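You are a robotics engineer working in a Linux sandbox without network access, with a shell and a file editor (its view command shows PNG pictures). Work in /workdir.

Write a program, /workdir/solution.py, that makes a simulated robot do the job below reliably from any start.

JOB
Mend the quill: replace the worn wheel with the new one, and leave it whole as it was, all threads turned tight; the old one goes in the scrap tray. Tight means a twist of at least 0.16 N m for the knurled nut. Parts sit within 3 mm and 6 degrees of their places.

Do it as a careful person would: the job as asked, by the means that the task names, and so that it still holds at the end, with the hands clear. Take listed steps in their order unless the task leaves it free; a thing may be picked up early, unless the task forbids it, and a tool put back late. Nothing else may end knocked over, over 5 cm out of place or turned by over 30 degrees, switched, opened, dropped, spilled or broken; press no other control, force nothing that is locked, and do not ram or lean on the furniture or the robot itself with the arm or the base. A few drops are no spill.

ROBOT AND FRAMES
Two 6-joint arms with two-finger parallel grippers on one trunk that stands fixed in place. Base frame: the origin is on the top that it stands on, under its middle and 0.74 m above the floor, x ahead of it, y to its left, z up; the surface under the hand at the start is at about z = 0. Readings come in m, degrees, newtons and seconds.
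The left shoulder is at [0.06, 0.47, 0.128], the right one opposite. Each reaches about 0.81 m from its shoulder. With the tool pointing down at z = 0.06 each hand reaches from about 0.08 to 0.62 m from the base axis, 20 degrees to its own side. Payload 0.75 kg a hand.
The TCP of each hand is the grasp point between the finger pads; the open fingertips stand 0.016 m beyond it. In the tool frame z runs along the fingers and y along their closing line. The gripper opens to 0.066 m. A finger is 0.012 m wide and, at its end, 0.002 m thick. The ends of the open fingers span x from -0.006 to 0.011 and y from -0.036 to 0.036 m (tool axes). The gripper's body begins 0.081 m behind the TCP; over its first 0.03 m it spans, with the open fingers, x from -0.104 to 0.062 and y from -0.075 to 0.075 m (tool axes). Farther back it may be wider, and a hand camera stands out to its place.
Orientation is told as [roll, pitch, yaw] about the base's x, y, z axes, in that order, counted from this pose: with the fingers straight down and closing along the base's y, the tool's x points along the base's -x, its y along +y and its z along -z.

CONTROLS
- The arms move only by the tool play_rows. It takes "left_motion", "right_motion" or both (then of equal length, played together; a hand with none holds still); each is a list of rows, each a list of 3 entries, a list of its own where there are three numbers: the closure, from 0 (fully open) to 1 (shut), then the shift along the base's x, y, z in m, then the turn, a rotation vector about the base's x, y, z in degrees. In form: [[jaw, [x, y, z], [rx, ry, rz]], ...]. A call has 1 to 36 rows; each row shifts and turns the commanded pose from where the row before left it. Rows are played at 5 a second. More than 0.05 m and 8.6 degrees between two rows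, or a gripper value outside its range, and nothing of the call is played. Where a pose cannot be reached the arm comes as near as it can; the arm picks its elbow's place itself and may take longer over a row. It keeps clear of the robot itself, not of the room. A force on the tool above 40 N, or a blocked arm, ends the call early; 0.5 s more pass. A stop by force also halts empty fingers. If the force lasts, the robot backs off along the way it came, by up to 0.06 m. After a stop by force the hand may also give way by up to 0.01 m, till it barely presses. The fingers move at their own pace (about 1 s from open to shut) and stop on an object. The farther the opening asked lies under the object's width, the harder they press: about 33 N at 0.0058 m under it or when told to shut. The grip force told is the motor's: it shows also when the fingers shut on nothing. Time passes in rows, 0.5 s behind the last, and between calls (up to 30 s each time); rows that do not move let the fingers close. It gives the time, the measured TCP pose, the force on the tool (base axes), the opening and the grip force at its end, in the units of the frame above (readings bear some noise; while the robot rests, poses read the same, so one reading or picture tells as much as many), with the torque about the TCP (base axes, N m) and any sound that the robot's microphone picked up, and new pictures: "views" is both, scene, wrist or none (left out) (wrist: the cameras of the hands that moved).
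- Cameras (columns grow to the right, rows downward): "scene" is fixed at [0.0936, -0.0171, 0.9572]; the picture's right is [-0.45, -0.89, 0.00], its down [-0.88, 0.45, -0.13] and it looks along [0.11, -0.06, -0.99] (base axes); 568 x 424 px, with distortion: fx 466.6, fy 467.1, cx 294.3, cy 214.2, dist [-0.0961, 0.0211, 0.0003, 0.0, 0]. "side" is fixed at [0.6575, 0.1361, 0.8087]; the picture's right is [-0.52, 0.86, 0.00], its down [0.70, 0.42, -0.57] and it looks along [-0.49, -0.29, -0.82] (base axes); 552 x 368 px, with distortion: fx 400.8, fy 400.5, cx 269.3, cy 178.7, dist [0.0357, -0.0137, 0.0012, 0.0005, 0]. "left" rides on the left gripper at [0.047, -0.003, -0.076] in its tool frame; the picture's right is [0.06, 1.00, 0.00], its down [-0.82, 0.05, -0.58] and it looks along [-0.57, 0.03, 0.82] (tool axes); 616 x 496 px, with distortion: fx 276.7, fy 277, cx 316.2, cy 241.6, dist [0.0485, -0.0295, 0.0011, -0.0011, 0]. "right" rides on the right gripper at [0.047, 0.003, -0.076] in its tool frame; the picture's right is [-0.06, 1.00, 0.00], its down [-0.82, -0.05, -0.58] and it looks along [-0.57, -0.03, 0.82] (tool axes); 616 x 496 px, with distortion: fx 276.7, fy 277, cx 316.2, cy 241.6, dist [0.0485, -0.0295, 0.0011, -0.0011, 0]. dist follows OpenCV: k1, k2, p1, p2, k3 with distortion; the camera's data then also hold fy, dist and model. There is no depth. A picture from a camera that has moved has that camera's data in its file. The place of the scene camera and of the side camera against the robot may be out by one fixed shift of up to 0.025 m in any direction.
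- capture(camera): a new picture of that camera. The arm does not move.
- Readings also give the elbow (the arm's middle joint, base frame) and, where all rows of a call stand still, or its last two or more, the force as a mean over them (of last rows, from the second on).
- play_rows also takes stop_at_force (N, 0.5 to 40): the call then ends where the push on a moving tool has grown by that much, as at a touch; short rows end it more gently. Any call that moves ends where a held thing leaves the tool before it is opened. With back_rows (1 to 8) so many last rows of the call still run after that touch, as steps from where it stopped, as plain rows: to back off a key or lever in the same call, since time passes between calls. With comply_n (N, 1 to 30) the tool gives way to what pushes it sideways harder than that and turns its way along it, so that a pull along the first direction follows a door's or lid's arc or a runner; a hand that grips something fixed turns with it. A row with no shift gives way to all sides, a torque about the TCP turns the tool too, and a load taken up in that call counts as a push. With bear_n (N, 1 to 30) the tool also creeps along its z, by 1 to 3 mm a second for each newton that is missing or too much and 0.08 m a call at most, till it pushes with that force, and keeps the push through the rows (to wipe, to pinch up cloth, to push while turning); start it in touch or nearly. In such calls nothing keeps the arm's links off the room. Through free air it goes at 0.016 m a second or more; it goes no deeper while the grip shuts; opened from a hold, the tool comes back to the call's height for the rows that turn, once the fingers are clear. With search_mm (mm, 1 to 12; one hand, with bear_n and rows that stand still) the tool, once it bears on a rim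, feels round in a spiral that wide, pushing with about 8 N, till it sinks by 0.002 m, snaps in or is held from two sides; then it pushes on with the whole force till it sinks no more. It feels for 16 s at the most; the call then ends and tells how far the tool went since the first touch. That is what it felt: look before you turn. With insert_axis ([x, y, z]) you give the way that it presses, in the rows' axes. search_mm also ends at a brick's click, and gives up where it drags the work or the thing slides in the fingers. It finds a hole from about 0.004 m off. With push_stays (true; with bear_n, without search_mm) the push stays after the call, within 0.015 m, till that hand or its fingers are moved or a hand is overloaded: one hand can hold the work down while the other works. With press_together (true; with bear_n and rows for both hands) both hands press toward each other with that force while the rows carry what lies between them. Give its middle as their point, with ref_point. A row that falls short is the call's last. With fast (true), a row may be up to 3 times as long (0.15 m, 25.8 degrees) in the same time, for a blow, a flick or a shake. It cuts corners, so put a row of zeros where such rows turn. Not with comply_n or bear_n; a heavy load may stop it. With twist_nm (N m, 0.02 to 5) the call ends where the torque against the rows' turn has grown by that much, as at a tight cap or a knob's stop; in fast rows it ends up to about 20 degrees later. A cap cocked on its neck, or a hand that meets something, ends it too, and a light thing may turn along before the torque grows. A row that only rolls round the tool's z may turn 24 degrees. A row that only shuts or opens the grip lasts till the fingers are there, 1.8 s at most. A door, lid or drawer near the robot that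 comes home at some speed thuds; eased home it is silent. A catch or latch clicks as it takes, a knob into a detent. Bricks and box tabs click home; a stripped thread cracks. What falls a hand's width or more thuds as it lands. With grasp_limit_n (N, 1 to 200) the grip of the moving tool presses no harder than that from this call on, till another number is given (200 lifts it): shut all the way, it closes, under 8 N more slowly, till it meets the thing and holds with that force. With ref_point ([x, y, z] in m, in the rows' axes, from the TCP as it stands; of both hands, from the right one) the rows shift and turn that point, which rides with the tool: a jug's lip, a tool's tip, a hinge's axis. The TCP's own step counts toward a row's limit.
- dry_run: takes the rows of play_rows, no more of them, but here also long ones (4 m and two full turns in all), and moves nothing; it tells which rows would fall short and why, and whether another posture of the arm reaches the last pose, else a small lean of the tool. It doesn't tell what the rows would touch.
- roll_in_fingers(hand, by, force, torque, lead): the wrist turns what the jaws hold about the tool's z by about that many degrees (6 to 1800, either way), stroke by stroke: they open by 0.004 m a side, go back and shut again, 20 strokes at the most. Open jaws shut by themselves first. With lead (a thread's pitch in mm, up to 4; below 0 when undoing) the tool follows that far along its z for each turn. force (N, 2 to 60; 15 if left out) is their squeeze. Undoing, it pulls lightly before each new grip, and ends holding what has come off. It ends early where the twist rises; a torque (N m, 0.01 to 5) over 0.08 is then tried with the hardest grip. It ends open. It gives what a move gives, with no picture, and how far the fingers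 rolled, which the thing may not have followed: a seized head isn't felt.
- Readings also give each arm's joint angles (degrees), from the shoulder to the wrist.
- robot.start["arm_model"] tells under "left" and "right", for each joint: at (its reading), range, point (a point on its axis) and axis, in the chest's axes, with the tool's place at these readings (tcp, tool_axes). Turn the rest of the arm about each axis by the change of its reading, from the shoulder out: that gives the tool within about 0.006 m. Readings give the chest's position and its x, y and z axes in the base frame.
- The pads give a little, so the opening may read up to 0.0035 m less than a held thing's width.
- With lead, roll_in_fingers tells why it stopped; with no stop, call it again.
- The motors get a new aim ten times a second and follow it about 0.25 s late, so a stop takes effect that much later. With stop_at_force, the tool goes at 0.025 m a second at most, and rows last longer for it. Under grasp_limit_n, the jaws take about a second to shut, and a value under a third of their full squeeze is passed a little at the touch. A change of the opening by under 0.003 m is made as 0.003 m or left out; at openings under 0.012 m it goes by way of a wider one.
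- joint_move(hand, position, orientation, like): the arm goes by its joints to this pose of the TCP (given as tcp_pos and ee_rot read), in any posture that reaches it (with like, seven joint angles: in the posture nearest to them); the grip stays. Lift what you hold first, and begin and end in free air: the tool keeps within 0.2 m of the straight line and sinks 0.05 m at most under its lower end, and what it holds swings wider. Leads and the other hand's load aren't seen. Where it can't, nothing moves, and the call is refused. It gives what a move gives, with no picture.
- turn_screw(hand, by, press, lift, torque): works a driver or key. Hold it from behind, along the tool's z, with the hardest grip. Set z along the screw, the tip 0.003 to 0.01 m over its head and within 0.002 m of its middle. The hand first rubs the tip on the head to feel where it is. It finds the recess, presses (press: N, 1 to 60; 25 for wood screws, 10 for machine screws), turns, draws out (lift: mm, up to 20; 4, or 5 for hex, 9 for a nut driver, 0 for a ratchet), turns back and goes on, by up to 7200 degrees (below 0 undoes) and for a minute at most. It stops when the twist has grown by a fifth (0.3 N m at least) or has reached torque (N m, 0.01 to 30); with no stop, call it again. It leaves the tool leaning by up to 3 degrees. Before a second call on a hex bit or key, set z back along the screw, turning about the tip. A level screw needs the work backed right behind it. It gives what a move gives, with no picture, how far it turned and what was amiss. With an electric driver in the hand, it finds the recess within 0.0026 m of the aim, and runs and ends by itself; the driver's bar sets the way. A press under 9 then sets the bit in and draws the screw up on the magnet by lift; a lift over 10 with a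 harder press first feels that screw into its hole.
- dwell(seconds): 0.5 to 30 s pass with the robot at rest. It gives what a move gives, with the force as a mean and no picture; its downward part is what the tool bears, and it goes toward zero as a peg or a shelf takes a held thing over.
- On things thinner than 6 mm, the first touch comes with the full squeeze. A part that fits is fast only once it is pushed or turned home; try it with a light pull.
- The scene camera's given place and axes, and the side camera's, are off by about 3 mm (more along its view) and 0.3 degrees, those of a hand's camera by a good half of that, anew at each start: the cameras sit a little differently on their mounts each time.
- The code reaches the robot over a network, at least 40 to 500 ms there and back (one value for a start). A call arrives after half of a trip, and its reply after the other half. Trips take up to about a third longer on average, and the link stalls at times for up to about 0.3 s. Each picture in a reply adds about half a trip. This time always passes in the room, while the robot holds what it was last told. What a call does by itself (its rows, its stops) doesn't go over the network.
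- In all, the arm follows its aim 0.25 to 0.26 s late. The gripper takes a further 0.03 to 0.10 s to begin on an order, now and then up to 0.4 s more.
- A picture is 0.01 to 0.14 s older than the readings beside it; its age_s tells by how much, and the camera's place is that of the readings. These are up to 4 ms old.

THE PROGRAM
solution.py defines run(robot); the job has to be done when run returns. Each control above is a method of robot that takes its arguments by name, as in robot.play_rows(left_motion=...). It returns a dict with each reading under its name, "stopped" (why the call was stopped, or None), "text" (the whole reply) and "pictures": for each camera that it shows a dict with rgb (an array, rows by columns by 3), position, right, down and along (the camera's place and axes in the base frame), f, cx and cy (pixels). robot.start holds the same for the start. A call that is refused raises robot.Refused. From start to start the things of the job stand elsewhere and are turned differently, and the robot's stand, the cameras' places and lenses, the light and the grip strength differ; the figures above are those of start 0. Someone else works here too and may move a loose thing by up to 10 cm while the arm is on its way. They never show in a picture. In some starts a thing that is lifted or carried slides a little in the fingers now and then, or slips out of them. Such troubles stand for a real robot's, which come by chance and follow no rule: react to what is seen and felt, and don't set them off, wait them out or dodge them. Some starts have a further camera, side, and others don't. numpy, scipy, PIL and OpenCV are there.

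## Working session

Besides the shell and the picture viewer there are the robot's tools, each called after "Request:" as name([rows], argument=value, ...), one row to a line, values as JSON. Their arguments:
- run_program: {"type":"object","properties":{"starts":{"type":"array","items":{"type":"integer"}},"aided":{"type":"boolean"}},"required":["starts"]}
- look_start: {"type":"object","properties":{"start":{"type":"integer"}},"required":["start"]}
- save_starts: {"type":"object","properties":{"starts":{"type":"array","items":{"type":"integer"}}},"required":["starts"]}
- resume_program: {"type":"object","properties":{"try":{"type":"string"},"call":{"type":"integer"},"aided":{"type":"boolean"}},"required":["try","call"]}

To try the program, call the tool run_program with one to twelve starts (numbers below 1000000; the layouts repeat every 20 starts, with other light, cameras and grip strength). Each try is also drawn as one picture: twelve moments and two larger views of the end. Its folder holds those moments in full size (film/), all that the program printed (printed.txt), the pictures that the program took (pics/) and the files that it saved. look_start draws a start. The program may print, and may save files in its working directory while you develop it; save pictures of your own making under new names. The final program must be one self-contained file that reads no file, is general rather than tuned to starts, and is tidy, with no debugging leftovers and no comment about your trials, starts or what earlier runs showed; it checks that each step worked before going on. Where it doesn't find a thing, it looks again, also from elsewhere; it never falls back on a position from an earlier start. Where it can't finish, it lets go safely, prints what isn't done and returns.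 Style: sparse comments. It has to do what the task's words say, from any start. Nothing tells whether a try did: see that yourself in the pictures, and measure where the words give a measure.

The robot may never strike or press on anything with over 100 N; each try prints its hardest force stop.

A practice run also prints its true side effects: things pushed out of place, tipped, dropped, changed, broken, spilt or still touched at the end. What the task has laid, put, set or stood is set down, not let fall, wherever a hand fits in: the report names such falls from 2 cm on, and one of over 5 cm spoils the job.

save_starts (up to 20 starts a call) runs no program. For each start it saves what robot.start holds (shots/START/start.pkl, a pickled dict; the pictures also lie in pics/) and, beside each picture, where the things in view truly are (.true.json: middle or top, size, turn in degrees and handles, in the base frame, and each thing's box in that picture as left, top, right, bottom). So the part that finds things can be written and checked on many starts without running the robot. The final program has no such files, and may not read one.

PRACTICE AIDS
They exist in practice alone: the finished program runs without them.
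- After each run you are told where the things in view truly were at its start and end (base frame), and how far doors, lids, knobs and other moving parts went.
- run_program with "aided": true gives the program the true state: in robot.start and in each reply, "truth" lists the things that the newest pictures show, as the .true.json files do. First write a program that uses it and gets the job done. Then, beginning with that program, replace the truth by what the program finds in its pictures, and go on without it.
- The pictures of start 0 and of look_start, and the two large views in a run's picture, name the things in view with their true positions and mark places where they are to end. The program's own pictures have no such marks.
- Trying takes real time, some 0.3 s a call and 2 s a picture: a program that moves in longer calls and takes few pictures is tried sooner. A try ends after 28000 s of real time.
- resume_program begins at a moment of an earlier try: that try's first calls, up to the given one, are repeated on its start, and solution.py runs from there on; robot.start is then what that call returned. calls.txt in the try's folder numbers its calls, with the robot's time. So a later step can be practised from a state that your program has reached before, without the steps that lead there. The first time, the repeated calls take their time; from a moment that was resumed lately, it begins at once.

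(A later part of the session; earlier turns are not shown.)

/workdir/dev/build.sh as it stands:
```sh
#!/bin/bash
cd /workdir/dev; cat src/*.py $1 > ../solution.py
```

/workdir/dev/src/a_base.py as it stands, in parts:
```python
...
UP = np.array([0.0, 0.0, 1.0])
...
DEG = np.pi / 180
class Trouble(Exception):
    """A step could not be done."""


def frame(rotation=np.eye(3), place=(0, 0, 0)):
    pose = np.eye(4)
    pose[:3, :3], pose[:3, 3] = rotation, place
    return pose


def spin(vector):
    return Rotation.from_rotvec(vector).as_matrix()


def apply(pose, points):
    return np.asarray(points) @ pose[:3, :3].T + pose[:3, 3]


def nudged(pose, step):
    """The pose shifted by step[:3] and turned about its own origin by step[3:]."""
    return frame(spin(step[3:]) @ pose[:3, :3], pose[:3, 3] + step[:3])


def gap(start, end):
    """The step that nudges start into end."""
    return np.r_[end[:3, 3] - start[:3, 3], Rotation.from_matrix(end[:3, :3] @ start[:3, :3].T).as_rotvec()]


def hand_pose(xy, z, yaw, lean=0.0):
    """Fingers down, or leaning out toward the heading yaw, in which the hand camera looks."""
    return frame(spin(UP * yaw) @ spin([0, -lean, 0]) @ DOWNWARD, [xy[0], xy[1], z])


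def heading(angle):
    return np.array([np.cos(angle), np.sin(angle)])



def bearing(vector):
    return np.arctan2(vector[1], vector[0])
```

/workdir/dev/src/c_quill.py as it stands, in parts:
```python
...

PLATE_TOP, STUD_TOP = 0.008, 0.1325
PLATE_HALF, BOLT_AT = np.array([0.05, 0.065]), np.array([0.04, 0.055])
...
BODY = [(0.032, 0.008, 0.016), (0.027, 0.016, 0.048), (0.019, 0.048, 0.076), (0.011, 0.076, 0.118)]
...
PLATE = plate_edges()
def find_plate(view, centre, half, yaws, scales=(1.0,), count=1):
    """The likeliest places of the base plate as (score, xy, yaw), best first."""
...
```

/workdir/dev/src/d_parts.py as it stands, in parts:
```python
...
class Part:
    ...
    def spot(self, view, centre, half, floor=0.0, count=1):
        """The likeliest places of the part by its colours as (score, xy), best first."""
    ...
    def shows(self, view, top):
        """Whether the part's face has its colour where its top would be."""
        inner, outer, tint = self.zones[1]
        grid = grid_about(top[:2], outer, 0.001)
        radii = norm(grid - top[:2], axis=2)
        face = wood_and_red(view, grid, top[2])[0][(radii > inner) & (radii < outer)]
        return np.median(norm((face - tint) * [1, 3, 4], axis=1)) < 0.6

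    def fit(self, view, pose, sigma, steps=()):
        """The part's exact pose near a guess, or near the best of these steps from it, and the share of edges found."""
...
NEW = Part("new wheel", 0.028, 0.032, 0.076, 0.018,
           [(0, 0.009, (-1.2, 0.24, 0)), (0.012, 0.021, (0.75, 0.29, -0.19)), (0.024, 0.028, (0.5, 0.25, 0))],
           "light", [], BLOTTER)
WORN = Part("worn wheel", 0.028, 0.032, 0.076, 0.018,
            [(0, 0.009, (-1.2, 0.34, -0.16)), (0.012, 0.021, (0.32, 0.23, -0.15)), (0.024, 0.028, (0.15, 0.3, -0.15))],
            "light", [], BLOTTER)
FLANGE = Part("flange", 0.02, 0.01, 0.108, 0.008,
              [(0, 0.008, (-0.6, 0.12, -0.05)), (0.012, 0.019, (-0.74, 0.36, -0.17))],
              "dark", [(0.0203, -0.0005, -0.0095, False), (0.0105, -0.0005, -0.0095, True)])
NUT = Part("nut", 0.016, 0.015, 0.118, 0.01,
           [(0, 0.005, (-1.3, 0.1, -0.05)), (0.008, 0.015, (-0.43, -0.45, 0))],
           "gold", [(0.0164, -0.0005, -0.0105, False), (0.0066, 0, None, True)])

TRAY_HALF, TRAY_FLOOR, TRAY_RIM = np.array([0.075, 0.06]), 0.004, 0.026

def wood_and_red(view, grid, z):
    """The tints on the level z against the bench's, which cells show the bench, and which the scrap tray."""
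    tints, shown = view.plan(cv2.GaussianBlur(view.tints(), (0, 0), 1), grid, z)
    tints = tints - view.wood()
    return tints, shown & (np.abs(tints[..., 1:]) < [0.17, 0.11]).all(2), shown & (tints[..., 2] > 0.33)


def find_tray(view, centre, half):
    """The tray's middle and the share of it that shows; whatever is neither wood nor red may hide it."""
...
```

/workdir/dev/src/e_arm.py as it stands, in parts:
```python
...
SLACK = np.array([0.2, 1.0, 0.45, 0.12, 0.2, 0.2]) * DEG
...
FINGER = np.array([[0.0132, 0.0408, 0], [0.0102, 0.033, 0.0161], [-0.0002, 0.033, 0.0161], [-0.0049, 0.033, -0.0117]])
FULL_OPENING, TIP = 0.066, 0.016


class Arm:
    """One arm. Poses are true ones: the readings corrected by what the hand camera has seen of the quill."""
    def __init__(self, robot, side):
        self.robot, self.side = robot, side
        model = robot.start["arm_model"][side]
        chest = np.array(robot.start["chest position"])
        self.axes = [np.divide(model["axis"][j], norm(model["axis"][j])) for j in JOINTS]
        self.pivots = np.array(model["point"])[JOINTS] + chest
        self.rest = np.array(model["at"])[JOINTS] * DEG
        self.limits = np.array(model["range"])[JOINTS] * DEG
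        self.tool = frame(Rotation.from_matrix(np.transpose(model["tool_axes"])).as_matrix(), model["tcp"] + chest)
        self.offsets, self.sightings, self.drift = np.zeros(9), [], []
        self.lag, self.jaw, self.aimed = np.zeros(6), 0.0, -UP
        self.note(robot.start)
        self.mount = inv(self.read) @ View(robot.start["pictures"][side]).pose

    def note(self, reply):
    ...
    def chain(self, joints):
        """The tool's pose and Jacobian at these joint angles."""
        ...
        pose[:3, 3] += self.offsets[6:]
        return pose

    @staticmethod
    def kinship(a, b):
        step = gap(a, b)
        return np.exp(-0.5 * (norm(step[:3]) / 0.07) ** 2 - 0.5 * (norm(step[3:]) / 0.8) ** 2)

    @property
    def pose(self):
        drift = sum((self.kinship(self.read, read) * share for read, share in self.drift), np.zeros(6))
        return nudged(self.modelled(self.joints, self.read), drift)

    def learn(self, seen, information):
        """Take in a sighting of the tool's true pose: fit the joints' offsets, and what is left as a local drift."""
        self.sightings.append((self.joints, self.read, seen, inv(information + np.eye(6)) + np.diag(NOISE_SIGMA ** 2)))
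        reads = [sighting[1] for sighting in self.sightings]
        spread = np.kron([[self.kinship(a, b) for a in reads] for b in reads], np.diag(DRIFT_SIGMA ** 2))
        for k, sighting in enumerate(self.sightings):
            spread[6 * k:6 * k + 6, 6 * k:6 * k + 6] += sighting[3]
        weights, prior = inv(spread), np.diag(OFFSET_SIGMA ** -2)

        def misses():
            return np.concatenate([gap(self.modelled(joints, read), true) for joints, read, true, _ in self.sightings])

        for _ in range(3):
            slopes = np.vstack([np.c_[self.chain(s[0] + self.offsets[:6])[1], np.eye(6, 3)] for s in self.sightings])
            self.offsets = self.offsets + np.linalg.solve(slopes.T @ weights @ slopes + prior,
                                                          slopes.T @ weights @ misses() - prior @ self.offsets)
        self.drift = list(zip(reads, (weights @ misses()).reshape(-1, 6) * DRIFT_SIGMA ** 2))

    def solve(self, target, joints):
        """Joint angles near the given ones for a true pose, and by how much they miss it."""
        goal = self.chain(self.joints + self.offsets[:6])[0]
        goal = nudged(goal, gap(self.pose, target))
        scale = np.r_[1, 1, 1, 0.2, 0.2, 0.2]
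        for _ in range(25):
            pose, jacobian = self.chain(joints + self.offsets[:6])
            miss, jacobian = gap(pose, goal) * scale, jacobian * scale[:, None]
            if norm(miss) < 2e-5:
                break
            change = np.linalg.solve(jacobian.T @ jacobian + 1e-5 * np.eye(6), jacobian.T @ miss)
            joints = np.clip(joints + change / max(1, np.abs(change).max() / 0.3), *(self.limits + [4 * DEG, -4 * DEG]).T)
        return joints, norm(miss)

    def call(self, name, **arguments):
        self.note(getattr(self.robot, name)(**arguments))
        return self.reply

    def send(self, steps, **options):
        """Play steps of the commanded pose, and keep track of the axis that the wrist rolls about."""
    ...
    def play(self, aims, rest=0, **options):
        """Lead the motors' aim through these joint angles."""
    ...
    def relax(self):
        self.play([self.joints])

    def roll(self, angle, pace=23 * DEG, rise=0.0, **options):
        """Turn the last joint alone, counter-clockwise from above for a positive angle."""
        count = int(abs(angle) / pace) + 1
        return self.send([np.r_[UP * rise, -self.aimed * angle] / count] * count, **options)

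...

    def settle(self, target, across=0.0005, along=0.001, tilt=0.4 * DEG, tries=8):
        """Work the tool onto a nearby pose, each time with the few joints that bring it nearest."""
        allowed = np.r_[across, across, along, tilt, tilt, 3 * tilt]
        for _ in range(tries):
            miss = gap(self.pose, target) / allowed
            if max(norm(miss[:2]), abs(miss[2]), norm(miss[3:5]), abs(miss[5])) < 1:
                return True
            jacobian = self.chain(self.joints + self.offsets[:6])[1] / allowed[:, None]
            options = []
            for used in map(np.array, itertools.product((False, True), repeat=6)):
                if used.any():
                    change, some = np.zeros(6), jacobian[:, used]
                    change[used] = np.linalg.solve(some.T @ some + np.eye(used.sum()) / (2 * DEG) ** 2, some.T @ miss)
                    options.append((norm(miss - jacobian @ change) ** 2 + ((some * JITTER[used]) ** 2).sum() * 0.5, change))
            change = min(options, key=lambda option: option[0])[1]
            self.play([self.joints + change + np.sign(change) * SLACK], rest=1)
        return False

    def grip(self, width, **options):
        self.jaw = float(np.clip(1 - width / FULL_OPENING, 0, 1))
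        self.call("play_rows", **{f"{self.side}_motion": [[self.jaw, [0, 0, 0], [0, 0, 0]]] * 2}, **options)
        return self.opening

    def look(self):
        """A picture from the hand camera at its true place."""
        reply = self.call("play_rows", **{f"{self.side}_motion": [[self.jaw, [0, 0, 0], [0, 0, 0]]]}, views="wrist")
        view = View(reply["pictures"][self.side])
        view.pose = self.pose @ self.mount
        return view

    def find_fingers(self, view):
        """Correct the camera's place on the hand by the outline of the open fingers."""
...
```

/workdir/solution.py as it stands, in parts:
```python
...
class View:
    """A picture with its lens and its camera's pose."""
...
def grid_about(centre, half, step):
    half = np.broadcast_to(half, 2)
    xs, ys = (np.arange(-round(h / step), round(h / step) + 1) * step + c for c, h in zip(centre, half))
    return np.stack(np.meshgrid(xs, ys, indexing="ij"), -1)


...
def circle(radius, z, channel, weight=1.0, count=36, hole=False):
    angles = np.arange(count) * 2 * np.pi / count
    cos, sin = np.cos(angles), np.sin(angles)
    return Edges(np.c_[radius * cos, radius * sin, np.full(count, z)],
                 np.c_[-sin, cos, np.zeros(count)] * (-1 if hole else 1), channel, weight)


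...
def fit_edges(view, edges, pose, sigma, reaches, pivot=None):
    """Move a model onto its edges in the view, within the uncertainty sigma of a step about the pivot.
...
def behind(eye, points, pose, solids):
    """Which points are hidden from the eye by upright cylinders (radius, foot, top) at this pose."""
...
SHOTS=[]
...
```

```bash
cd /workdir/dev && python - <<'E'
p='src/e_arm.py';s=open(p).read()
s=s.replace("FULL_OPENING, TIP = 0.066, 0.016\n","FULL_OPENING, TIP, WRIST, REACH = 0.066, 0.016, 0.2, 0.588\n")
s=s.replace("self.lag, self.jaw, self.aimed = np.zeros(6), 0.0, -UP","self.lag, self.jaw, self.aimed = np.zeros(6), 0.0, -UP\n        self.held, self.grasp = None, None")
s=s.replace('''    def call(self, name, **arguments):
        self.note(getattr(self.robot, name)(**arguments))
        return self.reply
''','''    def facing(self, xy):
        return bearing(xy[:2] - self.pivots[1, :2] - self.offsets[6:8])

    def span(self, pose):
        """How far the wrist is from the shoulder."""
        return norm(pose[:3, 3] - WRIST * pose[:3, 2] - self.pivots[1] - self.offsets[6:])

    def posture(self, pose):
        """A pose as x, y, z, yaw and lean, the yaw within half a turn of the arm's own heading."""
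        facing = self.facing(pose[:3, 3])
        yaw = facing + (bearing(pose[:3, 1]) - np.pi / 2 - facing + np.pi) % (2 * np.pi) - np.pi
        return np.r_[pose[:3, 3], yaw, np.arcsin(pose[:2, 2] @ heading(yaw))]

    def call(self, name, **arguments):
        self.note(getattr(self.robot, name)(**arguments))
        if self.held and self.opening < 2 * self.held.radius - 0.006:
            part, self.held = self.held, None
            raise Setback(f"the {part.name} slipped out of the fingers")
        return self.reply
''')
a=s.index('    def roll(self');b=s.index('    def settle(')
s=s[:a]+'''    @property
    def twist(self):
        """The last joint's angle, counter-clockwise from above."""
        return self.joints[5] * np.sign(self.chain(self.joints)[1][5, 5])

    def roll_to(self, twist, pace=23 * DEG, rise=0.0, **options):
        """Turn the last joint alone."""
        angle = twist - self.twist
        count = int(abs(angle) / pace) + 1
        return self.send([np.r_[UP * rise, -self.aimed * angle] / count] * count, **options)

    def move(self, *targets, pace=0.03, **options):
        """Go straight from pose to pose, with each joint's aim ahead by what its friction holds back."""
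        joints, lag, aims = self.joints, self.lag, []
        for start, target in zip((self.pose, *targets), targets):
            step = gap(start, target)
            count = int(max(norm(step[:3]) / pace, norm(step[3:]) / (8 * DEG))) + 1
            for share in np.arange(1, count + 1) / count:
                after = self.solve(nudged(start, step * share), joints)[0]
                urge = np.minimum(np.abs(after - joints) * count / (0.3 * DEG), 1)
                joints, lag = after, lag + (np.sign(after - joints) * SLACK - lag) * urge
                aims.append(joints + lag)
        return self.play(aims, **options)

    def lower(self, target, step=0.003, force=13):
        """Go down to a pose in short steps, as far as nothing bears the tool; gives what is left of the way."""
        for _ in range(int((self.pose[2, 3] - target[2, 3]) / step) + 8):
            left = self.pose[2, 3] - target[2, 3]
            if left < 0.0007 or not self.move(raised(target, max(left - step, 0)), pace=0.003):
                break
            if self.force[2] > force and left - (self.pose[2, 3] - target[2, 3]) < step / 3:
                break
        return self.pose[2, 3] - target[2, 3]

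'''+s[b:]
open(p,'w').write(s)
p='src/a_base.py';s=open(p).read()
s=s.replace('''    """A step could not be done."""
''','''    """The job cannot be finished."""


class Setback(Exception):
    """A step did not work and has to be tried again."""
''')
s=s.replace('''def gap(start, end):''','''def raised(pose, height):
    return frame(pose[:3, :3], pose[:3, 3] + UP * height)


def gap(start, end):''')
open(p,'w').write(s)
p='src/d_parts.py';s=open(p).read()
s=s.replace("(0.008, 0.015, (-0.43, -0.45, 0))","(0.008, 0.015, (-0.35, -0.47, 0))")
s=s.replace("TRAY_HALF, TRAY_FLOOR","PARTS = [NEW, WORN, FLANGE, NUT]\nTRAY_HALF, TRAY_FLOOR")
open(p,'w').write(s)
p='src/c_quill.py';s=open(p).read()
s=s.replace("PLATE_TOP, STUD_TOP = 0.008, 0.1325","PLATE_TOP, SHOULDER_TOP, STUD_TOP = 0.008, 0.117, 0.1325")
open(p,'w').write(s)
E
cat > src/f_bench.py <<'E'


# ---------------------------------------------------------------- finding things and getting about

BENCH_MIDDLE, BENCH_HALF = np.array([0.32, 0.0]), np.array([0.26, 0.5])
CRUISE = 0.18
# The hand as nested prisms in its own frame: least x, greatest x, half width, and the z where each ends.
HAND = np.array([[-0.008, 0.014, 0.041, 0.016], [-0.02, 0.025, 0.055, -0.012], [-0.025, 0.03, 0.075, -0.045],
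                 [-0.104, 0.062, 0.075, -0.075], [-0.135, 0.07, 0.075, -0.111]])
LOAD = np.array([[-0.03, 0.03, 0.036, 0.034]])


def ring(xy, radius, z):
    return circle(radius, z, "", count=24).points + np.r_[xy[:2], 0]


class Bench:
    """What is known of the bench, and the ways to look it over and move about it."""

    def __init__(self, robot):
        self.robot = robot
        self.arms = [Arm(robot, "left"), Arm(robot, "right")]
        self.quill, self.axis, self.tray = None, None, None
        self.stack, self.places = [WORN, FLANGE, NUT], {}
        self.fixtures, self.spots = ring((0, 0), 0.05, 0.5), np.zeros((0, 2))

    def obstacles(self, but=None):
        points = [self.fixtures] + [ring(top, part.radius, top[2]) for part, top in self.places.items() if part is not but]
        if self.tray is not None and but is not WORN:
            points.append(ring(self.tray, norm(TRAY_HALF), TRAY_RIM))
        return np.vstack(points)

    @staticmethod
    def room(pose, obstacles, loaded=False):
        """The least distance between the hand and the obstacles."""
        x, y, z = apply(inv(pose), obstacles).T[:, :, None]
        least, greatest, half, end = np.vstack([HAND, LOAD] if loaded else [HAND]).T
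        beyond = np.stack([np.maximum(least - x, x - greatest), np.abs(y) - half, z - end])
        return (norm(np.maximum(beyond, 0), axis=0) + np.minimum(beyond.max(0), 0)).min()

    def stance(self, arm, xy, z, part, lean=None):
        """The least lean that reaches a place, and the yaw with most room there; None if there is none."""
        obstacles, facing = self.obstacles(but=part), arm.facing(xy)
        for lean in np.arange(0, 36, 5) * DEG if lean is None else [lean]:
            options = [(min(self.room(hand_pose(xy, z, yaw, lean), obstacles), 0.03) - 0.004 * abs(yaw - facing), yaw)
                       for yaw in facing + np.arange(-120, 121, 10) * DEG
                       if arm.span(hand_pose(xy, CRUISE, yaw, lean)) < REACH]
            if options and max(options)[0] > 0.004:
                return max(options)[1], lean
        return None

    def travel(self, arm, target, part=None):
        """Bring the hand to a pose, over whatever is in the way."""
        start, end, obstacles = arm.posture(arm.pose), arm.posture(target), self.obstacles(but=part)
        count = int(max(norm((end - start)[:2]) / 0.025, abs(end - start)[3] / (16 * DEG))) + 1
        way = [hand_pose(point[:2], *point[2:]) for point in np.linspace(start, end, count + 1)]
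        heights = []
        for pose in way:
            while pose[2, 3] < CRUISE and self.room(pose, obstacles, bool(arm.held)) < 0.03:
                pose = raised(pose, min(0.01, CRUISE - pose[2, 3]))
            heights.append(pose[2, 3])
        heights = np.minimum(np.maximum.accumulate(heights), np.maximum.accumulate(heights[::-1])[::-1])
        way = [raised(pose, z - pose[2, 3]) for pose, z in zip(way, heights)]
        if norm((end - start)[:2]) < 0.02 and abs(end - start)[3] < 20 * DEG:
            way = []
        elif heights[0] > start[2] + 0.01:
            arm.move(way[0])
        if not arm.move(*way[1:-1], *way[-1:] * bool(heights[-1] > end[2] + 0.005), target, pace=0.04):
            raise Setback(f"the {arm.side} arm met something on its way")

    def park(self, arm):
        home = hand_pose(arm.pivots[1, :2] * [1, 1.05] + [0.33, 0], 0.25, 0)
        if norm(gap(arm.pose, home)[:3]) > 0.04:
            self.travel(arm, home)

    def views(self):
        """Pictures of the bench, from one place after another."""
        for arm in self.arms:
            self.park(arm)
        yield View(self.robot.capture(camera="scene")["pictures"]["scene"])
        for arm in self.arms:
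            for turn, distance in ((20, 0.25), (50, 0.25), (80, 0.25), (65, 0.42), (40, 0.42)):
                yaw = -np.sign(arm.pivots[1, 1]) * turn * DEG
                self.travel(arm, hand_pose(arm.pivots[1, :2] + distance * heading(yaw), 0.26, yaw))
                yield arm.look()
            self.park(arm)

    def survey(self):
        """Find the quill, and chart what stands tall and where the bench is bare."""
        for view in self.views():
            (score, self.axis, yaw), = find_plate(view, BENCH_MIDDLE, BENCH_HALF * 0.75, np.arange(0, 360, 6) * DEG)
            if score > 0.95:
                break
        else:
            raise Trouble("the quill was not found")
        self.quill = frame(spin(UP * yaw), [*self.axis, 0])
        step = 0.005
        grid = grid_about(BENCH_MIDDLE, BENCH_HALF + 0.1, step)
        tints, wood, _ = wood_and_red(view, grid, 0)
        solid = cv2.morphologyEx(np.uint8(~wood), cv2.MORPH_CLOSE, np.ones((3, 3)))
        solid = cv2.morphologyEx(solid, cv2.MORPH_OPEN, cv2.getStructuringElement(cv2.MORPH_ELLIPSE, (17, 17)))
        # Large pale things are the leaflet, which slopes back from its foot, and the wall.
        pale = (solid > 0) & (cv2.dilate(cv2.blur(tints[..., 0], (13, 13)), np.ones((13, 13))) > 0.25)
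        slope = np.dstack([grid, np.minimum(1.5 * step * cv2.distanceTransform(solid, cv2.DIST_L2, 5), 0.27)])
        solids = [(norm(PLATE_HALF), 0, 0.013), *BODY, (0.016, 0, STUD_TOP)]
        self.fixtures = np.vstack([self.fixtures, slope[::3, ::3][pale[::3, ::3]],
                                   *(ring(self.axis, radius, top) for radius, _, top in solids)])
        self.spots = grid[::2, ::2][step * cv2.distanceTransform(np.uint8(wood), cv2.DIST_L2, 5)[::2, ::2] > 0.055]
        self.notice(view, NEW, BENCH_MIDDLE, BENCH_HALF) or self.locate(NEW)
        self.notice_tray(view, BENCH_MIDDLE, BENCH_HALF) or self.locate_tray()

    def notice(self, view, part, centre, half):
        """Note where a loose part lies, if the view shows it."""
        for score, xy in part.spot(view, centre[:2], half, count=3):
            rivals = [other.spot(view, xy, 0.004)[0][0] for other in PARTS if other is not part]
            if score > max(0.58, *rivals) and norm(xy - self.axis) > 0.045:
                self.places[part] = np.r_[xy, part.height]
                return True
        return False

    def notice_tray(self, view, centre, half):
        xy, share = find_tray(view, centre, half)
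        if share > 0.25:
            self.tray = xy
        return share > 0.25

    def locate(self, part):
        if not any(self.notice(view, part, BENCH_MIDDLE, BENCH_HALF) for view in self.views()):
            raise Trouble(f"the {part.name} was not found")

    def locate_tray(self):
        if not any(self.notice_tray(view, BENCH_MIDDLE, BENCH_HALF) for view in self.views()):
            raise Trouble("the scrap tray was not found")

    def sight(self, arm, rough=False):
        """Look at the quill, and correct the arm's idea of its own pose by it."""
        view, pose, seen = arm.look(), arm.pose, self.quill
        if rough:
            arm.find_fingers(view)
            (_, xy, yaw), = find_plate(view, self.axis, 0.07, bearing(seen[:3, 0]) + np.arange(-9, 10, 3) * DEG, (0.94, 1, 1.06))
            seen = frame(spin(UP * yaw), [*xy, 0])
        solids = BODY + [(part.radius + 0.001, part.seat, part.seat + part.height) for part in self.stack]
        edges = PLATE[~behind(view.pose[:3, 3], apply(seen, PLATE.points), seen, solids)]
        if rough:
            seen = fit_edges(view, edges, seen, np.r_[[0.02] * 3, [0.1] * 3], [6, 4, 3])[0]
        if NUT in self.stack:
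            edges += circle(0.0051, STUD_TOP, "light", count=24)
        reaches, sigma = ([10, 6, 4, 3, 2, 2], 0.01) if len(arm.sightings) < 3 else ([4, 3, 2, 2], 0.004)
        seen, share, information = fit_edges(view, edges, seen, np.repeat([sigma, 4 * sigma], 3), reaches,
                                             pivot=(seen @ inv(self.quill) @ pose)[:3, 3])
        if share > 0.7:
            arm.learn(self.quill @ inv(seen) @ pose, information)
            view.pose = arm.pose @ arm.mount
        return view, share > 0.7

    def calibrate(self, arm, lean=0.0):
        """Sight the quill from several sides, ending over it."""
        if arm.sightings:
            return
        arm.grip(FULL_OPENING)
        facing = arm.facing(self.axis)
        for back, aside, z, turn in ((0.05, 0, 0.24, 0), (0.06, 0.07, 0.21, -35), (0.06, -0.07, 0.21, 35), (0.1, 0, 0.19, 0),
                                     (0.03, 0, 0.2, 0), (0, 0, 0.17, 0)):
            xy = self.axis - (back + 0.15 * lean) * heading(facing) + aside * heading(facing + np.pi / 2)
            while arm.span(hand_pose(xy, z, facing + turn * DEG, lean)) > REACH + 0.005:
                xy = xy - 0.01 * heading(facing)
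            self.travel(arm, hand_pose(xy, z, facing + turn * DEG, lean))
            self.sight(arm, rough=not arm.sightings)
        if len(arm.sightings) < 3:
            raise Trouble(f"the {arm.side} hand's camera could not make out the quill")
E
cat > src/g_job.py <<'E'


# ---------------------------------------------------------------- the job

SWEEP, PITCH, THREAD = 160 * DEG, 0.00175, 0.0108


def nominal_grasp(part, lean):
    """The part's pose in the tool's frame when it is taken as planned."""
    hand = hand_pose((0, 0), 0, 0, lean)
    hand[:3, 3] = -UP * part.bite / 2 - hand[:3, 2] * (TIP - part.bite / 2)
    return inv(hand)


def holding(grasp, top, yaw):
    """The tool's pose that has the grasped part upright with its top at this point."""
    axis = grasp[:3, 2]
    side = np.array([0, 1, 0]) - axis * axis[1]
    side /= norm(side)
    part = frame(np.c_[np.cross(side, axis), side, axis], grasp[:3, 3])
    return frame(spin(UP * yaw), top) @ inv(part)


def offsets_grid(*ranges):
    return np.stack(np.meshgrid(*ranges), -1).reshape(-1, len(ranges))


class Job(Bench):
    def __init__(self, robot):
        super().__init__(robot)
        self.worker = None

    def seat(self, part, lift=0.0):
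        return np.r_[self.axis, part.seat + part.height + lift]

    def take(self, arm, part, top, yaw, lean):
        """Come down round a part from just above it, and close on it."""
        grasp = nominal_grasp(part, lean)
        pose = holding(grasp, top, yaw)
        arm.settle(raised(pose, part.bite + 0.006), 0.0012, 0.004, DEG, tries=4)
        arm.lower(raised(pose, 0.001), 0.006)
        arm.settle(pose, 0.001, 0.0012, 0.7 * DEG, tries=4)
        arm.relax()
        if abs(arm.grip(0) - 2 * part.radius + 0.001) > 0.003:
            raise Setback(f"the fingers missed the {part.name}")
        arm.held, arm.grasp = part, inv(arm.pose) @ frame(spin(UP * yaw), top)

    def examine(self, arm):
        """Measure how the part sits in the fingers."""
        view = arm.look()
        view.pose = arm.mount
        steps = offsets_grid(np.arange(-20, 21) * 0.0005, [0], np.arange(-8, 13) * 0.001, [0], np.arange(-3, 4) * 6 * DEG, [0])
        grasp, share = arm.held.fit(view, arm.grasp, np.r_[0.002, 0.0005, 0.002, 0.3 * DEG, 2 * DEG, 0], steps)
        if share > 0.55:
            arm.grasp = grasp
        view.pose = arm.pose @ arm.mount
        return view

    def lift(self, arm, height, pace=0.015):
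        if not arm.move(raised(arm.pose, height), pace=pace):
            raise Setback(f"the {arm.side} hand was held back")

    def release(self, arm, part):
        arm.held = None
        arm.grip(min(2 * part.radius + 0.012, FULL_OPENING))
        self.lift(arm, part.bite + 0.02)

    def measure(self, view, part, top, reach=0.003):
        """The exact top of a part that is seen about there, or None."""
        ray = (top - view.pose[:3, 3]) / (top - view.pose[:3, 3])[2]
        steps = offsets_grid(*[np.linspace(-reach, reach, 9)] * 2, np.arange(-3, 7) * 0.002)
        steps = np.c_[steps[:, :2], np.zeros((len(steps), 4))] + np.outer(steps[:, 2], np.r_[ray, 0, 0, 0])
        pose, share = part.fit(view, frame(place=top), np.r_[0.002, 0.002, 0.002, 0, 0, 0], steps)
        return pose[:3, 3] if share > 0.55 else None

    def pick(self, arm, part, yaw, lean):
        """Pick a loose part up; False if it lies elsewhere than was thought."""
        grasp, top = nominal_grasp(part, lean), self.places[part]
        arm.grip(min(2 * part.radius + 0.022, FULL_OPENING))
        for height in (0.07, part.bite + 0.014):
            self.travel(arm, raised(holding(grasp, top, yaw), height), part)
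            view = arm.look()
            if not self.notice(view, part, top, 0.14):
                del self.places[part]
                return False
            if norm((self.places[part] - top)[:2]) > 0.02:
                return False
            top = self.places[part]
        top = self.measure(view, part, top)
        if top is None:
            raise Setback(f"the {part.name} could not be made out")
        del self.places[part]
        self.take(arm, part, top, yaw, lean)
        self.lift(arm, 0.04)
        return True

    def put(self, arm, xy, floor, yaw):
        """Set the held part down from just above the place."""
        part, top = arm.held, np.r_[xy, floor + arm.held.height]
        pose = holding(arm.grasp, top, yaw)
        arm.move(raised(pose, 0.01), pace=0.012)
        arm.settle(raised(pose, 0.007), 0.0015, 0.003, DEG, tries=3)
        if arm.lower(raised(pose, -0.008), force=10) > 0.016:
            self.lift(arm, 0.03)
            raise Setback(f"something is in the way of the {part.name}")
        self.release(arm, part)
        self.places[part] = top

    def free_spot(self, arm, part, lean):
        """A bare place near the quill with room for the hand, in easy reach of the worker."""
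        spots, others = self.spots, self.obstacles(but=part)
        gaps = norm(spots[:, None] - others[:, :2], axis=2).min(1)
        out = norm(spots - self.worker.pivots[1, :2], axis=1)
        cost = norm(spots - self.axis, axis=1) + 3 * np.maximum(0.08 - gaps, 0) + 2 * np.maximum(np.abs(out - 0.37) - 0.08, 0)
        for k in np.argsort(cost):
            if gaps[k] > 0.05 and arm.span(hand_pose(spots[k], CRUISE, arm.facing(spots[k]), lean)) < REACH:
                stance = self.stance(arm, spots[k], part.height, part, lean)
                if stance:
                    return spots[k], stance[0]
        raise Trouble(f"there is no room to put the {part.name} down")

    def put_aside(self, arm):
        part, lean = arm.held, arm.posture(arm.pose)[4]
        for _ in range(4):
            xy, yaw = self.free_spot(arm, part, lean)
            self.travel(arm, holding(arm.grasp, np.r_[xy, part.height + 0.045], yaw))
            view = self.examine(arm)
            grid = grid_about(xy, 0.04, 0.002)
            for other in list(self.places):
                self.notice(view, other, xy, 0.08)
            if norm(self.obstacles()[:, :2] - xy, axis=1).min() > 0.04:
                return self.put(arm, xy, 0, yaw)
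        raise Setback(f"no free place was found for the {part.name}")

    def fetch(self, part):
        """Get a loose part into the worker's upright hand; what lies too far is first brought nearer."""
        for _ in range(8):
            if part not in self.places:
                self.locate(part)
            xy = self.places[part][:2]
            for arm in sorted(self.arms, key=lambda arm: arm is not self.worker):
                stance = self.stance(arm, xy, part.height, part)
                if stance:
                    break
            else:
                raise Trouble(f"the {part.name} lies where no hand gets at it")
            self.engage(arm)
            if self.pick(arm, part, *stance):
                if arm is self.worker and not stance[1]:
                    return
                self.put_aside(arm)
        raise Setback(f"the {part.name} could not be picked up")

    def engage(self, arm):
        """Clear the way for an arm and have it ready; gives its yaw and lean at the quill."""
        self.park(next(other for other in self.arms if other is not arm))
        facing = arm.facing(self.axis)
        lean = 0.0
        while arm is not self.worker and arm.span(hand_pose(self.axis, CRUISE, facing, lean)) > REACH - 0.01 and lean < 0.6:
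            lean += 5 * DEG
        self.calibrate(arm, lean)
        return facing, lean

    def nut_lift(self, view, guess):
        """How far the nut stands above its seat, or None if it is not seen."""
        steps = offsets_grid([0], [0], np.arange(-0.002, 0.018, 0.0005) - guess, [0], [0], [0])
        pose, share = NUT.fit(view, frame(place=self.seat(NUT, guess)), np.r_[0.0003, 0.0003, 0.002, 0, 0, 0], steps)
        return pose[2, 3] - self.seat(NUT)[2] if share > 0.45 else None

    def grip_nut(self, lift, twist):
        arm = self.worker
        arm.roll_to(twist)
        arm.settle(holding(nominal_grasp(NUT, 0), self.seat(NUT, lift), arm.posture(arm.pose)[3]), 0.001, 0.0015, 0.7 * DEG, 5)
        arm.relax()
        if abs(arm.grip(0) - 2 * NUT.radius + 0.001) > 0.003:
            raise Setback("the fingers missed the nut")

    def unscrew(self):
        arm = self.worker
        yaw, _ = self.engage(arm)
        grasp = nominal_grasp(NUT, 0)
        self.travel(arm, holding(grasp, self.seat(NUT, 0.03), yaw))
        arm.grip(0.044)
        lift = self.nut_lift(arm.look(), 0)
        if lift is None:
            self.stack.remove(NUT)
            return
        arm.settle(holding(grasp, self.seat(NUT, lift + 0.016), yaw), 0.001, 0.003)
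        arm.lower(holding(grasp, self.seat(NUT, lift), yaw), 0.006)
        gain = PITCH * SWEEP / np.pi
        for _ in range(14):
            self.grip_nut(lift, -SWEEP)
            if lift < 0.001:
                arm.roll_to(-SWEEP + 40 * DEG, 8 * DEG)
            arm.roll_to(SWEEP, rise=gain)
            if lift > THREAD - 0.0012:
                break
            arm.grip(0.044)
            lift = self.nut_lift(arm.look(), lift + gain) or lift + gain
        else:
            raise Trouble("the nut does not come loose")
        arm.held, arm.grasp = NUT, inv(arm.pose) @ frame(spin(UP * arm.posture(arm.pose)[3]), self.seat(NUT, THREAD))
        self.draw_off(arm)
        arm.roll_to(0)
        self.put_aside(arm)

    def draw_off(self, arm):
        """Slide the held part up off the spindle."""
        part, start = arm.held, arm.pose
        way = STUD_TOP + 0.012 - (start @ arm.grasp)[2, 3] + part.height
        for height in (*np.arange(0.006, way - 0.008, 0.012), way):
            if not arm.move(raised(start, height), pace=0.005) or arm.force[2] < -25:
                raise Setback(f"the {part.name} does not come off")
        self.stack.remove(part)

    def strip(self, part, arm):
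        """Take the flange or the wheel off the spindle; False if it is no longer there."""
        yaw, lean = self.engage(arm)
        arm.grip(min(2 * part.radius + 0.014, FULL_OPENING))
        pose = holding(nominal_grasp(part, lean), self.seat(part), yaw)
        self.travel(arm, raised(pose, 0.17 - pose[2, 3]))
        if not part.shows(self.sight(arm)[0], self.seat(part)):
            self.stack.remove(part)
            return False
        arm.move(raised(pose, part.bite + 0.014), pace=0.012)
        top = self.measure(arm.look(), part, self.seat(part)) if lean else self.seat(part)
        if top is None:
            raise Setback(f"the {part.name} could not be made out")
        self.take(arm, part, top, yaw, lean)
        self.draw_off(arm)
        return True

    def remove_flange(self):
        if self.strip(FLANGE, self.worker):
            self.put_aside(self.worker)

    def scrap(self):
        arm = min(self.arms, key=lambda arm: norm(self.tray - arm.pivots[1, :2]))
        self.strip(WORN, arm)
        lean = arm.posture(arm.pose)[4]
        for _ in range(4):
            yaw, _ = self.stance(arm, self.tray, WORN.height, WORN, lean)
            aim = self.tray
            self.travel(arm, holding(arm.grasp, np.r_[aim, WORN.height + 0.06], yaw), WORN)
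            self.notice_tray(self.examine(arm), aim, 0.14)
            if norm(self.tray - aim) < 0.015:
                return self.put(arm, self.tray, TRAY_FLOOR, yaw)

    def slide_on(self, part, entry, end):
        """Lower the held part over the spindle: its foot finds the edge at the height entry and goes down to end."""
        arm = self.worker
        yaw = arm.facing(self.axis)

        def pose(foot, shift=(0, 0)):
            return holding(arm.grasp, np.r_[self.axis + shift, foot + part.height], yaw)

        self.travel(arm, pose(STUD_TOP + 0.018))
        self.examine(arm)
        arm.settle(pose(STUD_TOP + 0.008), 0.001, 0.003)
        arm.lower(pose(entry + 0.004), 0.006)
        arm.settle(pose(entry + 0.003), 0.0003, 0.0015, 0.3 * DEG)
        arm.lower(pose(entry - 0.005), 0.002)
        return arm.lower(pose(end - 0.003), 0.004) - 0.003

    def fit_on(self, part):
        self.fetch(part)
        left = self.slide_on(part, SHOULDER_TOP, part.seat)
        if left > 0.003:
            raise Trouble("stuck")
        self.release(self.worker, part)
        self.stack.append(part)

    def screw_on(self):
        self.fetch(NUT)
        self.slide_on(NUT, STUD_TOP, NUT.seat + THREAD)

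    def run(self):
        self.survey()
        self.worker = min(self.arms, key=lambda arm: norm(self.axis - arm.pivots[1, :2]))
        for step in self.steps():
            step()

    def steps(self):
        return [self.unscrew, self.remove_flange, self.scrap, lambda: self.fit_on(NEW), lambda: self.fit_on(FLANGE), self.screw_on]


def run(robot):
    Job(robot).run()
E
cat > trace.py <<'E'


import pickle,sys,io,os,time
np.set_printoptions(suppress=True,linewidth=220,legacy="1.25")
def fmt(g):return np.r_[g[:3]*1000,g[3:]/DEG].round(2)
LOG=open('trace.txt','w');SHOTS=[];JOB=[None];NCALL=[0]
def log(*a):print(*a,file=LOG,flush=True)
def where():
    f=sys._getframe(2);o=[]
    while f:
        n=f.f_code.co_name
        if n in('run','main'):break
        if not n.startswith(('_','<')) and n not in('call','send','play'):o.append(n)
        f=f.f_back
    return '.'.join(o[::-1][-4:])
_call0=Arm.call
def _call(self,name,**k):
    try:return _call0(self,name,**k)
    finally:
        NCALL[0]+=1;r=self.reply;J=JOB[0];P=self.pose;ax=np.r_[J.axis,0] if J.axis is not None else np.zeros(3)
        s='%d t%.0f %s %-38s'%(NCALL[0],r['time_s'],self.side[0],where())
        pos=self.posture(P);s+=' tcp %s yaw %.0f tilt %s'%(((P[:3,3]-ax)*1e3).round(1),pos[3]/DEG,(P[:2,2]/DEG).round(1))
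        if self.held:G=P@self.grasp;s+=' foot %s ax %s'%(((apply(G,[0,0,-self.held.height])-ax)*1e3).round(1),(G[:2,2]/DEG).round(1))
        log(s,'F',self.force,'Tz',self.torque[2],'op',self.opening,r[self.side+'_finger_force'],r['stopped'] or '',*[f'{k}={v}' for k,v in r.items() if not k.startswith(('left','right','chest','time_s','stopped','text','pictures','truth'))])
Arm.call=_call
_look0=Arm.look
def _look(self):
    v=_look0(self);SHOTS.append(dict(tag=where(),n=NCALL[0],pic=self.reply['pictures'][self.side],cam=v.pose.copy(),pose=self.pose,mount=self.mount.copy(),truth=self.reply.get('truth'),grasp=self.grasp,held=self.held and self.held.name,axis=JOB[0].axis,Q=JOB[0].quill))
    if self.reply.get('truth'):log('   truth',[(t['name'][:6],t['centre'],t.get('tilt')) for t in self.reply['truth'] if 'centre' in t and t['name'][:4] in('new ','worn','knur','whee','scra')])
    return v
Arm.look=_look
def wrap(cls,name,show):
    f=getattr(cls,name)
    def _w(self,*a,**k):
        pre=self.pose if isinstance(self,Arm) else None
        r=f(self,*a,**k);log('   ',name,show(self,a,r,pre));return r
    setattr(cls,name,_w)
wrap(Arm,'learn',lambda s,a,r,pre:'surprise %s'%fmt(gap(pre,a[0])))
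wrap(Part,'fit',lambda s,a,r,pre:'%s moved %s share %.2f'%(s.name,fmt(gap(a[1],r[0])),r[1]))
wrap(Bench,'sight',lambda s,a,r,pre:r[1])
wrap(Bench,'notice',lambda s,a,r,pre:'%s %s %s'%(a[1].name,r,s.places.get(a[1],np.zeros(1)).round(4)))
wrap(Bench,'notice_tray',lambda s,a,r,pre:'%s %s'%(r,s.tray))
wrap(Bench,'stance',lambda s,a,r,pre:r and (np.array(r)/DEG).round())
class Pk(pickle.Pickler):
    def persistent_id(s,o):
        if isinstance(o,Part):return('part',PARTS.index(o))
        if isinstance(o,Arm):return('arm',JOB[0].arms.index(o))
        if o is JOB[0].robot:return('robot',0)
def checkpoint(name):
    J=JOB[0];log('=== checkpoint',name,'call',NCALL[0])
    Pk(open(f'ck_{name}.pkl','wb')).dump((J.__dict__,[{k:v for k,v in a.__dict__.items() if k!='reply'} for a in J.arms],NCALL[0]))
def restore(robot,path):
    J=Job.__new__(Job);arms=[Arm.__new__(Arm),Arm.__new__(Arm)]
    class U(pickle.Unpickler):
        def persistent_load(s,p):return {'part':PARTS,'arm':arms,'robot':[robot]}[p[0]][p[1]]
    d,ad,NCALL[0]=U(open(path,'rb')).load();J.__dict__.update(d)
    for a,x in zip(arms,ad):a.__dict__.update(x);a.reply=robot.start
    JOB[0]=J;return J
class Rob:
    def __init__(s,r):s.r=r;s.start=r.start;s.Refused=r.Refused
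    def __getattr__(s,n):return getattr(s.r,n)
    def capture(s,**k):
        NCALL[0]+=1;r=s.r.capture(**k);log(NCALL[0],'capture');SHOTS.append(dict(tag='scene',n=NCALL[0],pic=r['pictures'][k['camera']],truth=r.get('truth')));return r
def ck(name,label):
    f=getattr(Job,name)
    def _w(self,*a,**k):checkpoint(label(a));return f(self,*a,**k)
    setattr(Job,name,_w)
for _n in('unscrew','remove_flange','scrap','screw_on'):ck(_n,lambda a,n=_n:n)
for _n in('fit_on','slide_on'):ck(_n,lambda a,n=_n:n+'_'+a[0].name[:3])
def main(robot):
    JOB[0]=Job(robot);JOB[0].run()
def run(robot):
    try:main(Rob(robot))
    finally:pickle.dump(SHOTS,open('shots.pkl','wb'))
E
mv trace.py tracer.py; ./build.sh tracer.py; python -m pyflakes ../solution.py 2>/dev/null | head; python -c "import ast;ast.parse(open('../solution.py').read())"
```

```text
(no output)
```

Request:
run_program(starts=[4], aided=true)

```text
start 4: the program crashed; ended at 247 s after 179 calls; force stops 1, the hardest at 40 N; side effects: qw worn is still touched; picture: runs/008_start4/film.png
truly, at the start (base frame, m): new wheel middle [0.368, 0.286, 0.016], turned 178.0 degrees; wheel flange middle [0.315, 0.05, 0.113], turned -90.0 degrees; knurled nut middle [0.315, 0.05, 0.126], turned -90.0 degrees; worn wheel middle [0.315, 0.05, 0.092], turned -90.0 degrees; scrap tray top [0.305, -0.183, 0.004], turned -126.0 degrees; scrap tray middle [0.305, -0.183, 0.013], turned -126.0 degrees; leaflet middle [0.563, -0.033, 0.133], turned -102.0 degrees
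truly, at the end (base frame, m): new wheel middle [0.368, 0.286, 0.016], turned 178.0 degrees; wheel flange middle [0.225, 0.182, 0.005], turned 132.0 degrees; knurled nut middle [0.165, 0.102, 0.008], turned 158.0 degrees; worn wheel middle [0.248, -0.247, 0.06], turned -107.0 degrees; scrap tray top [0.308, -0.18, 0.004], turned -126.0 degrees; scrap tray middle [0.308, -0.18, 0.013], turned -126.0 degrees; dust mask middle [0.67, 0.54, 0.032], turned -65.0 degrees; leaflet middle [0.563, -0.033, 0.133], turned -102.0 degrees
Traceback (most recent call last):
  File "solution.py", line 1152, in run
    try:main(Rob(robot))
        ~~~~^^^^^^^^^^^^
  File "solution.py", line 1150, in main
    JOB[0]=Job(robot);JOB[0].run()
                      ~~~~~~~~~~^^
  File "solution.py", line 1072, in run
    step()
    ~~~~^^
  File "solution.py", line 1145, in _w
    def _w(self,*a,**k):checkpoint(label(a));return f(self,*a,**k)
                                                    ~^^^^^^^^^^^^^
  File "solution.py", line 1038, in scrap
    return self.put(arm, self.tray, TRAY_FLOOR, yaw)
           ~~~~~~~~^^^^^^^^^^^^^^^^^^^^^^^^^^^^^^^^^
  File "solution.py", line 896, in put
    raise Setback(f"something is in the way of the {part.name}")
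<run_path>.Setback: something is in the way of the worn wheel
```

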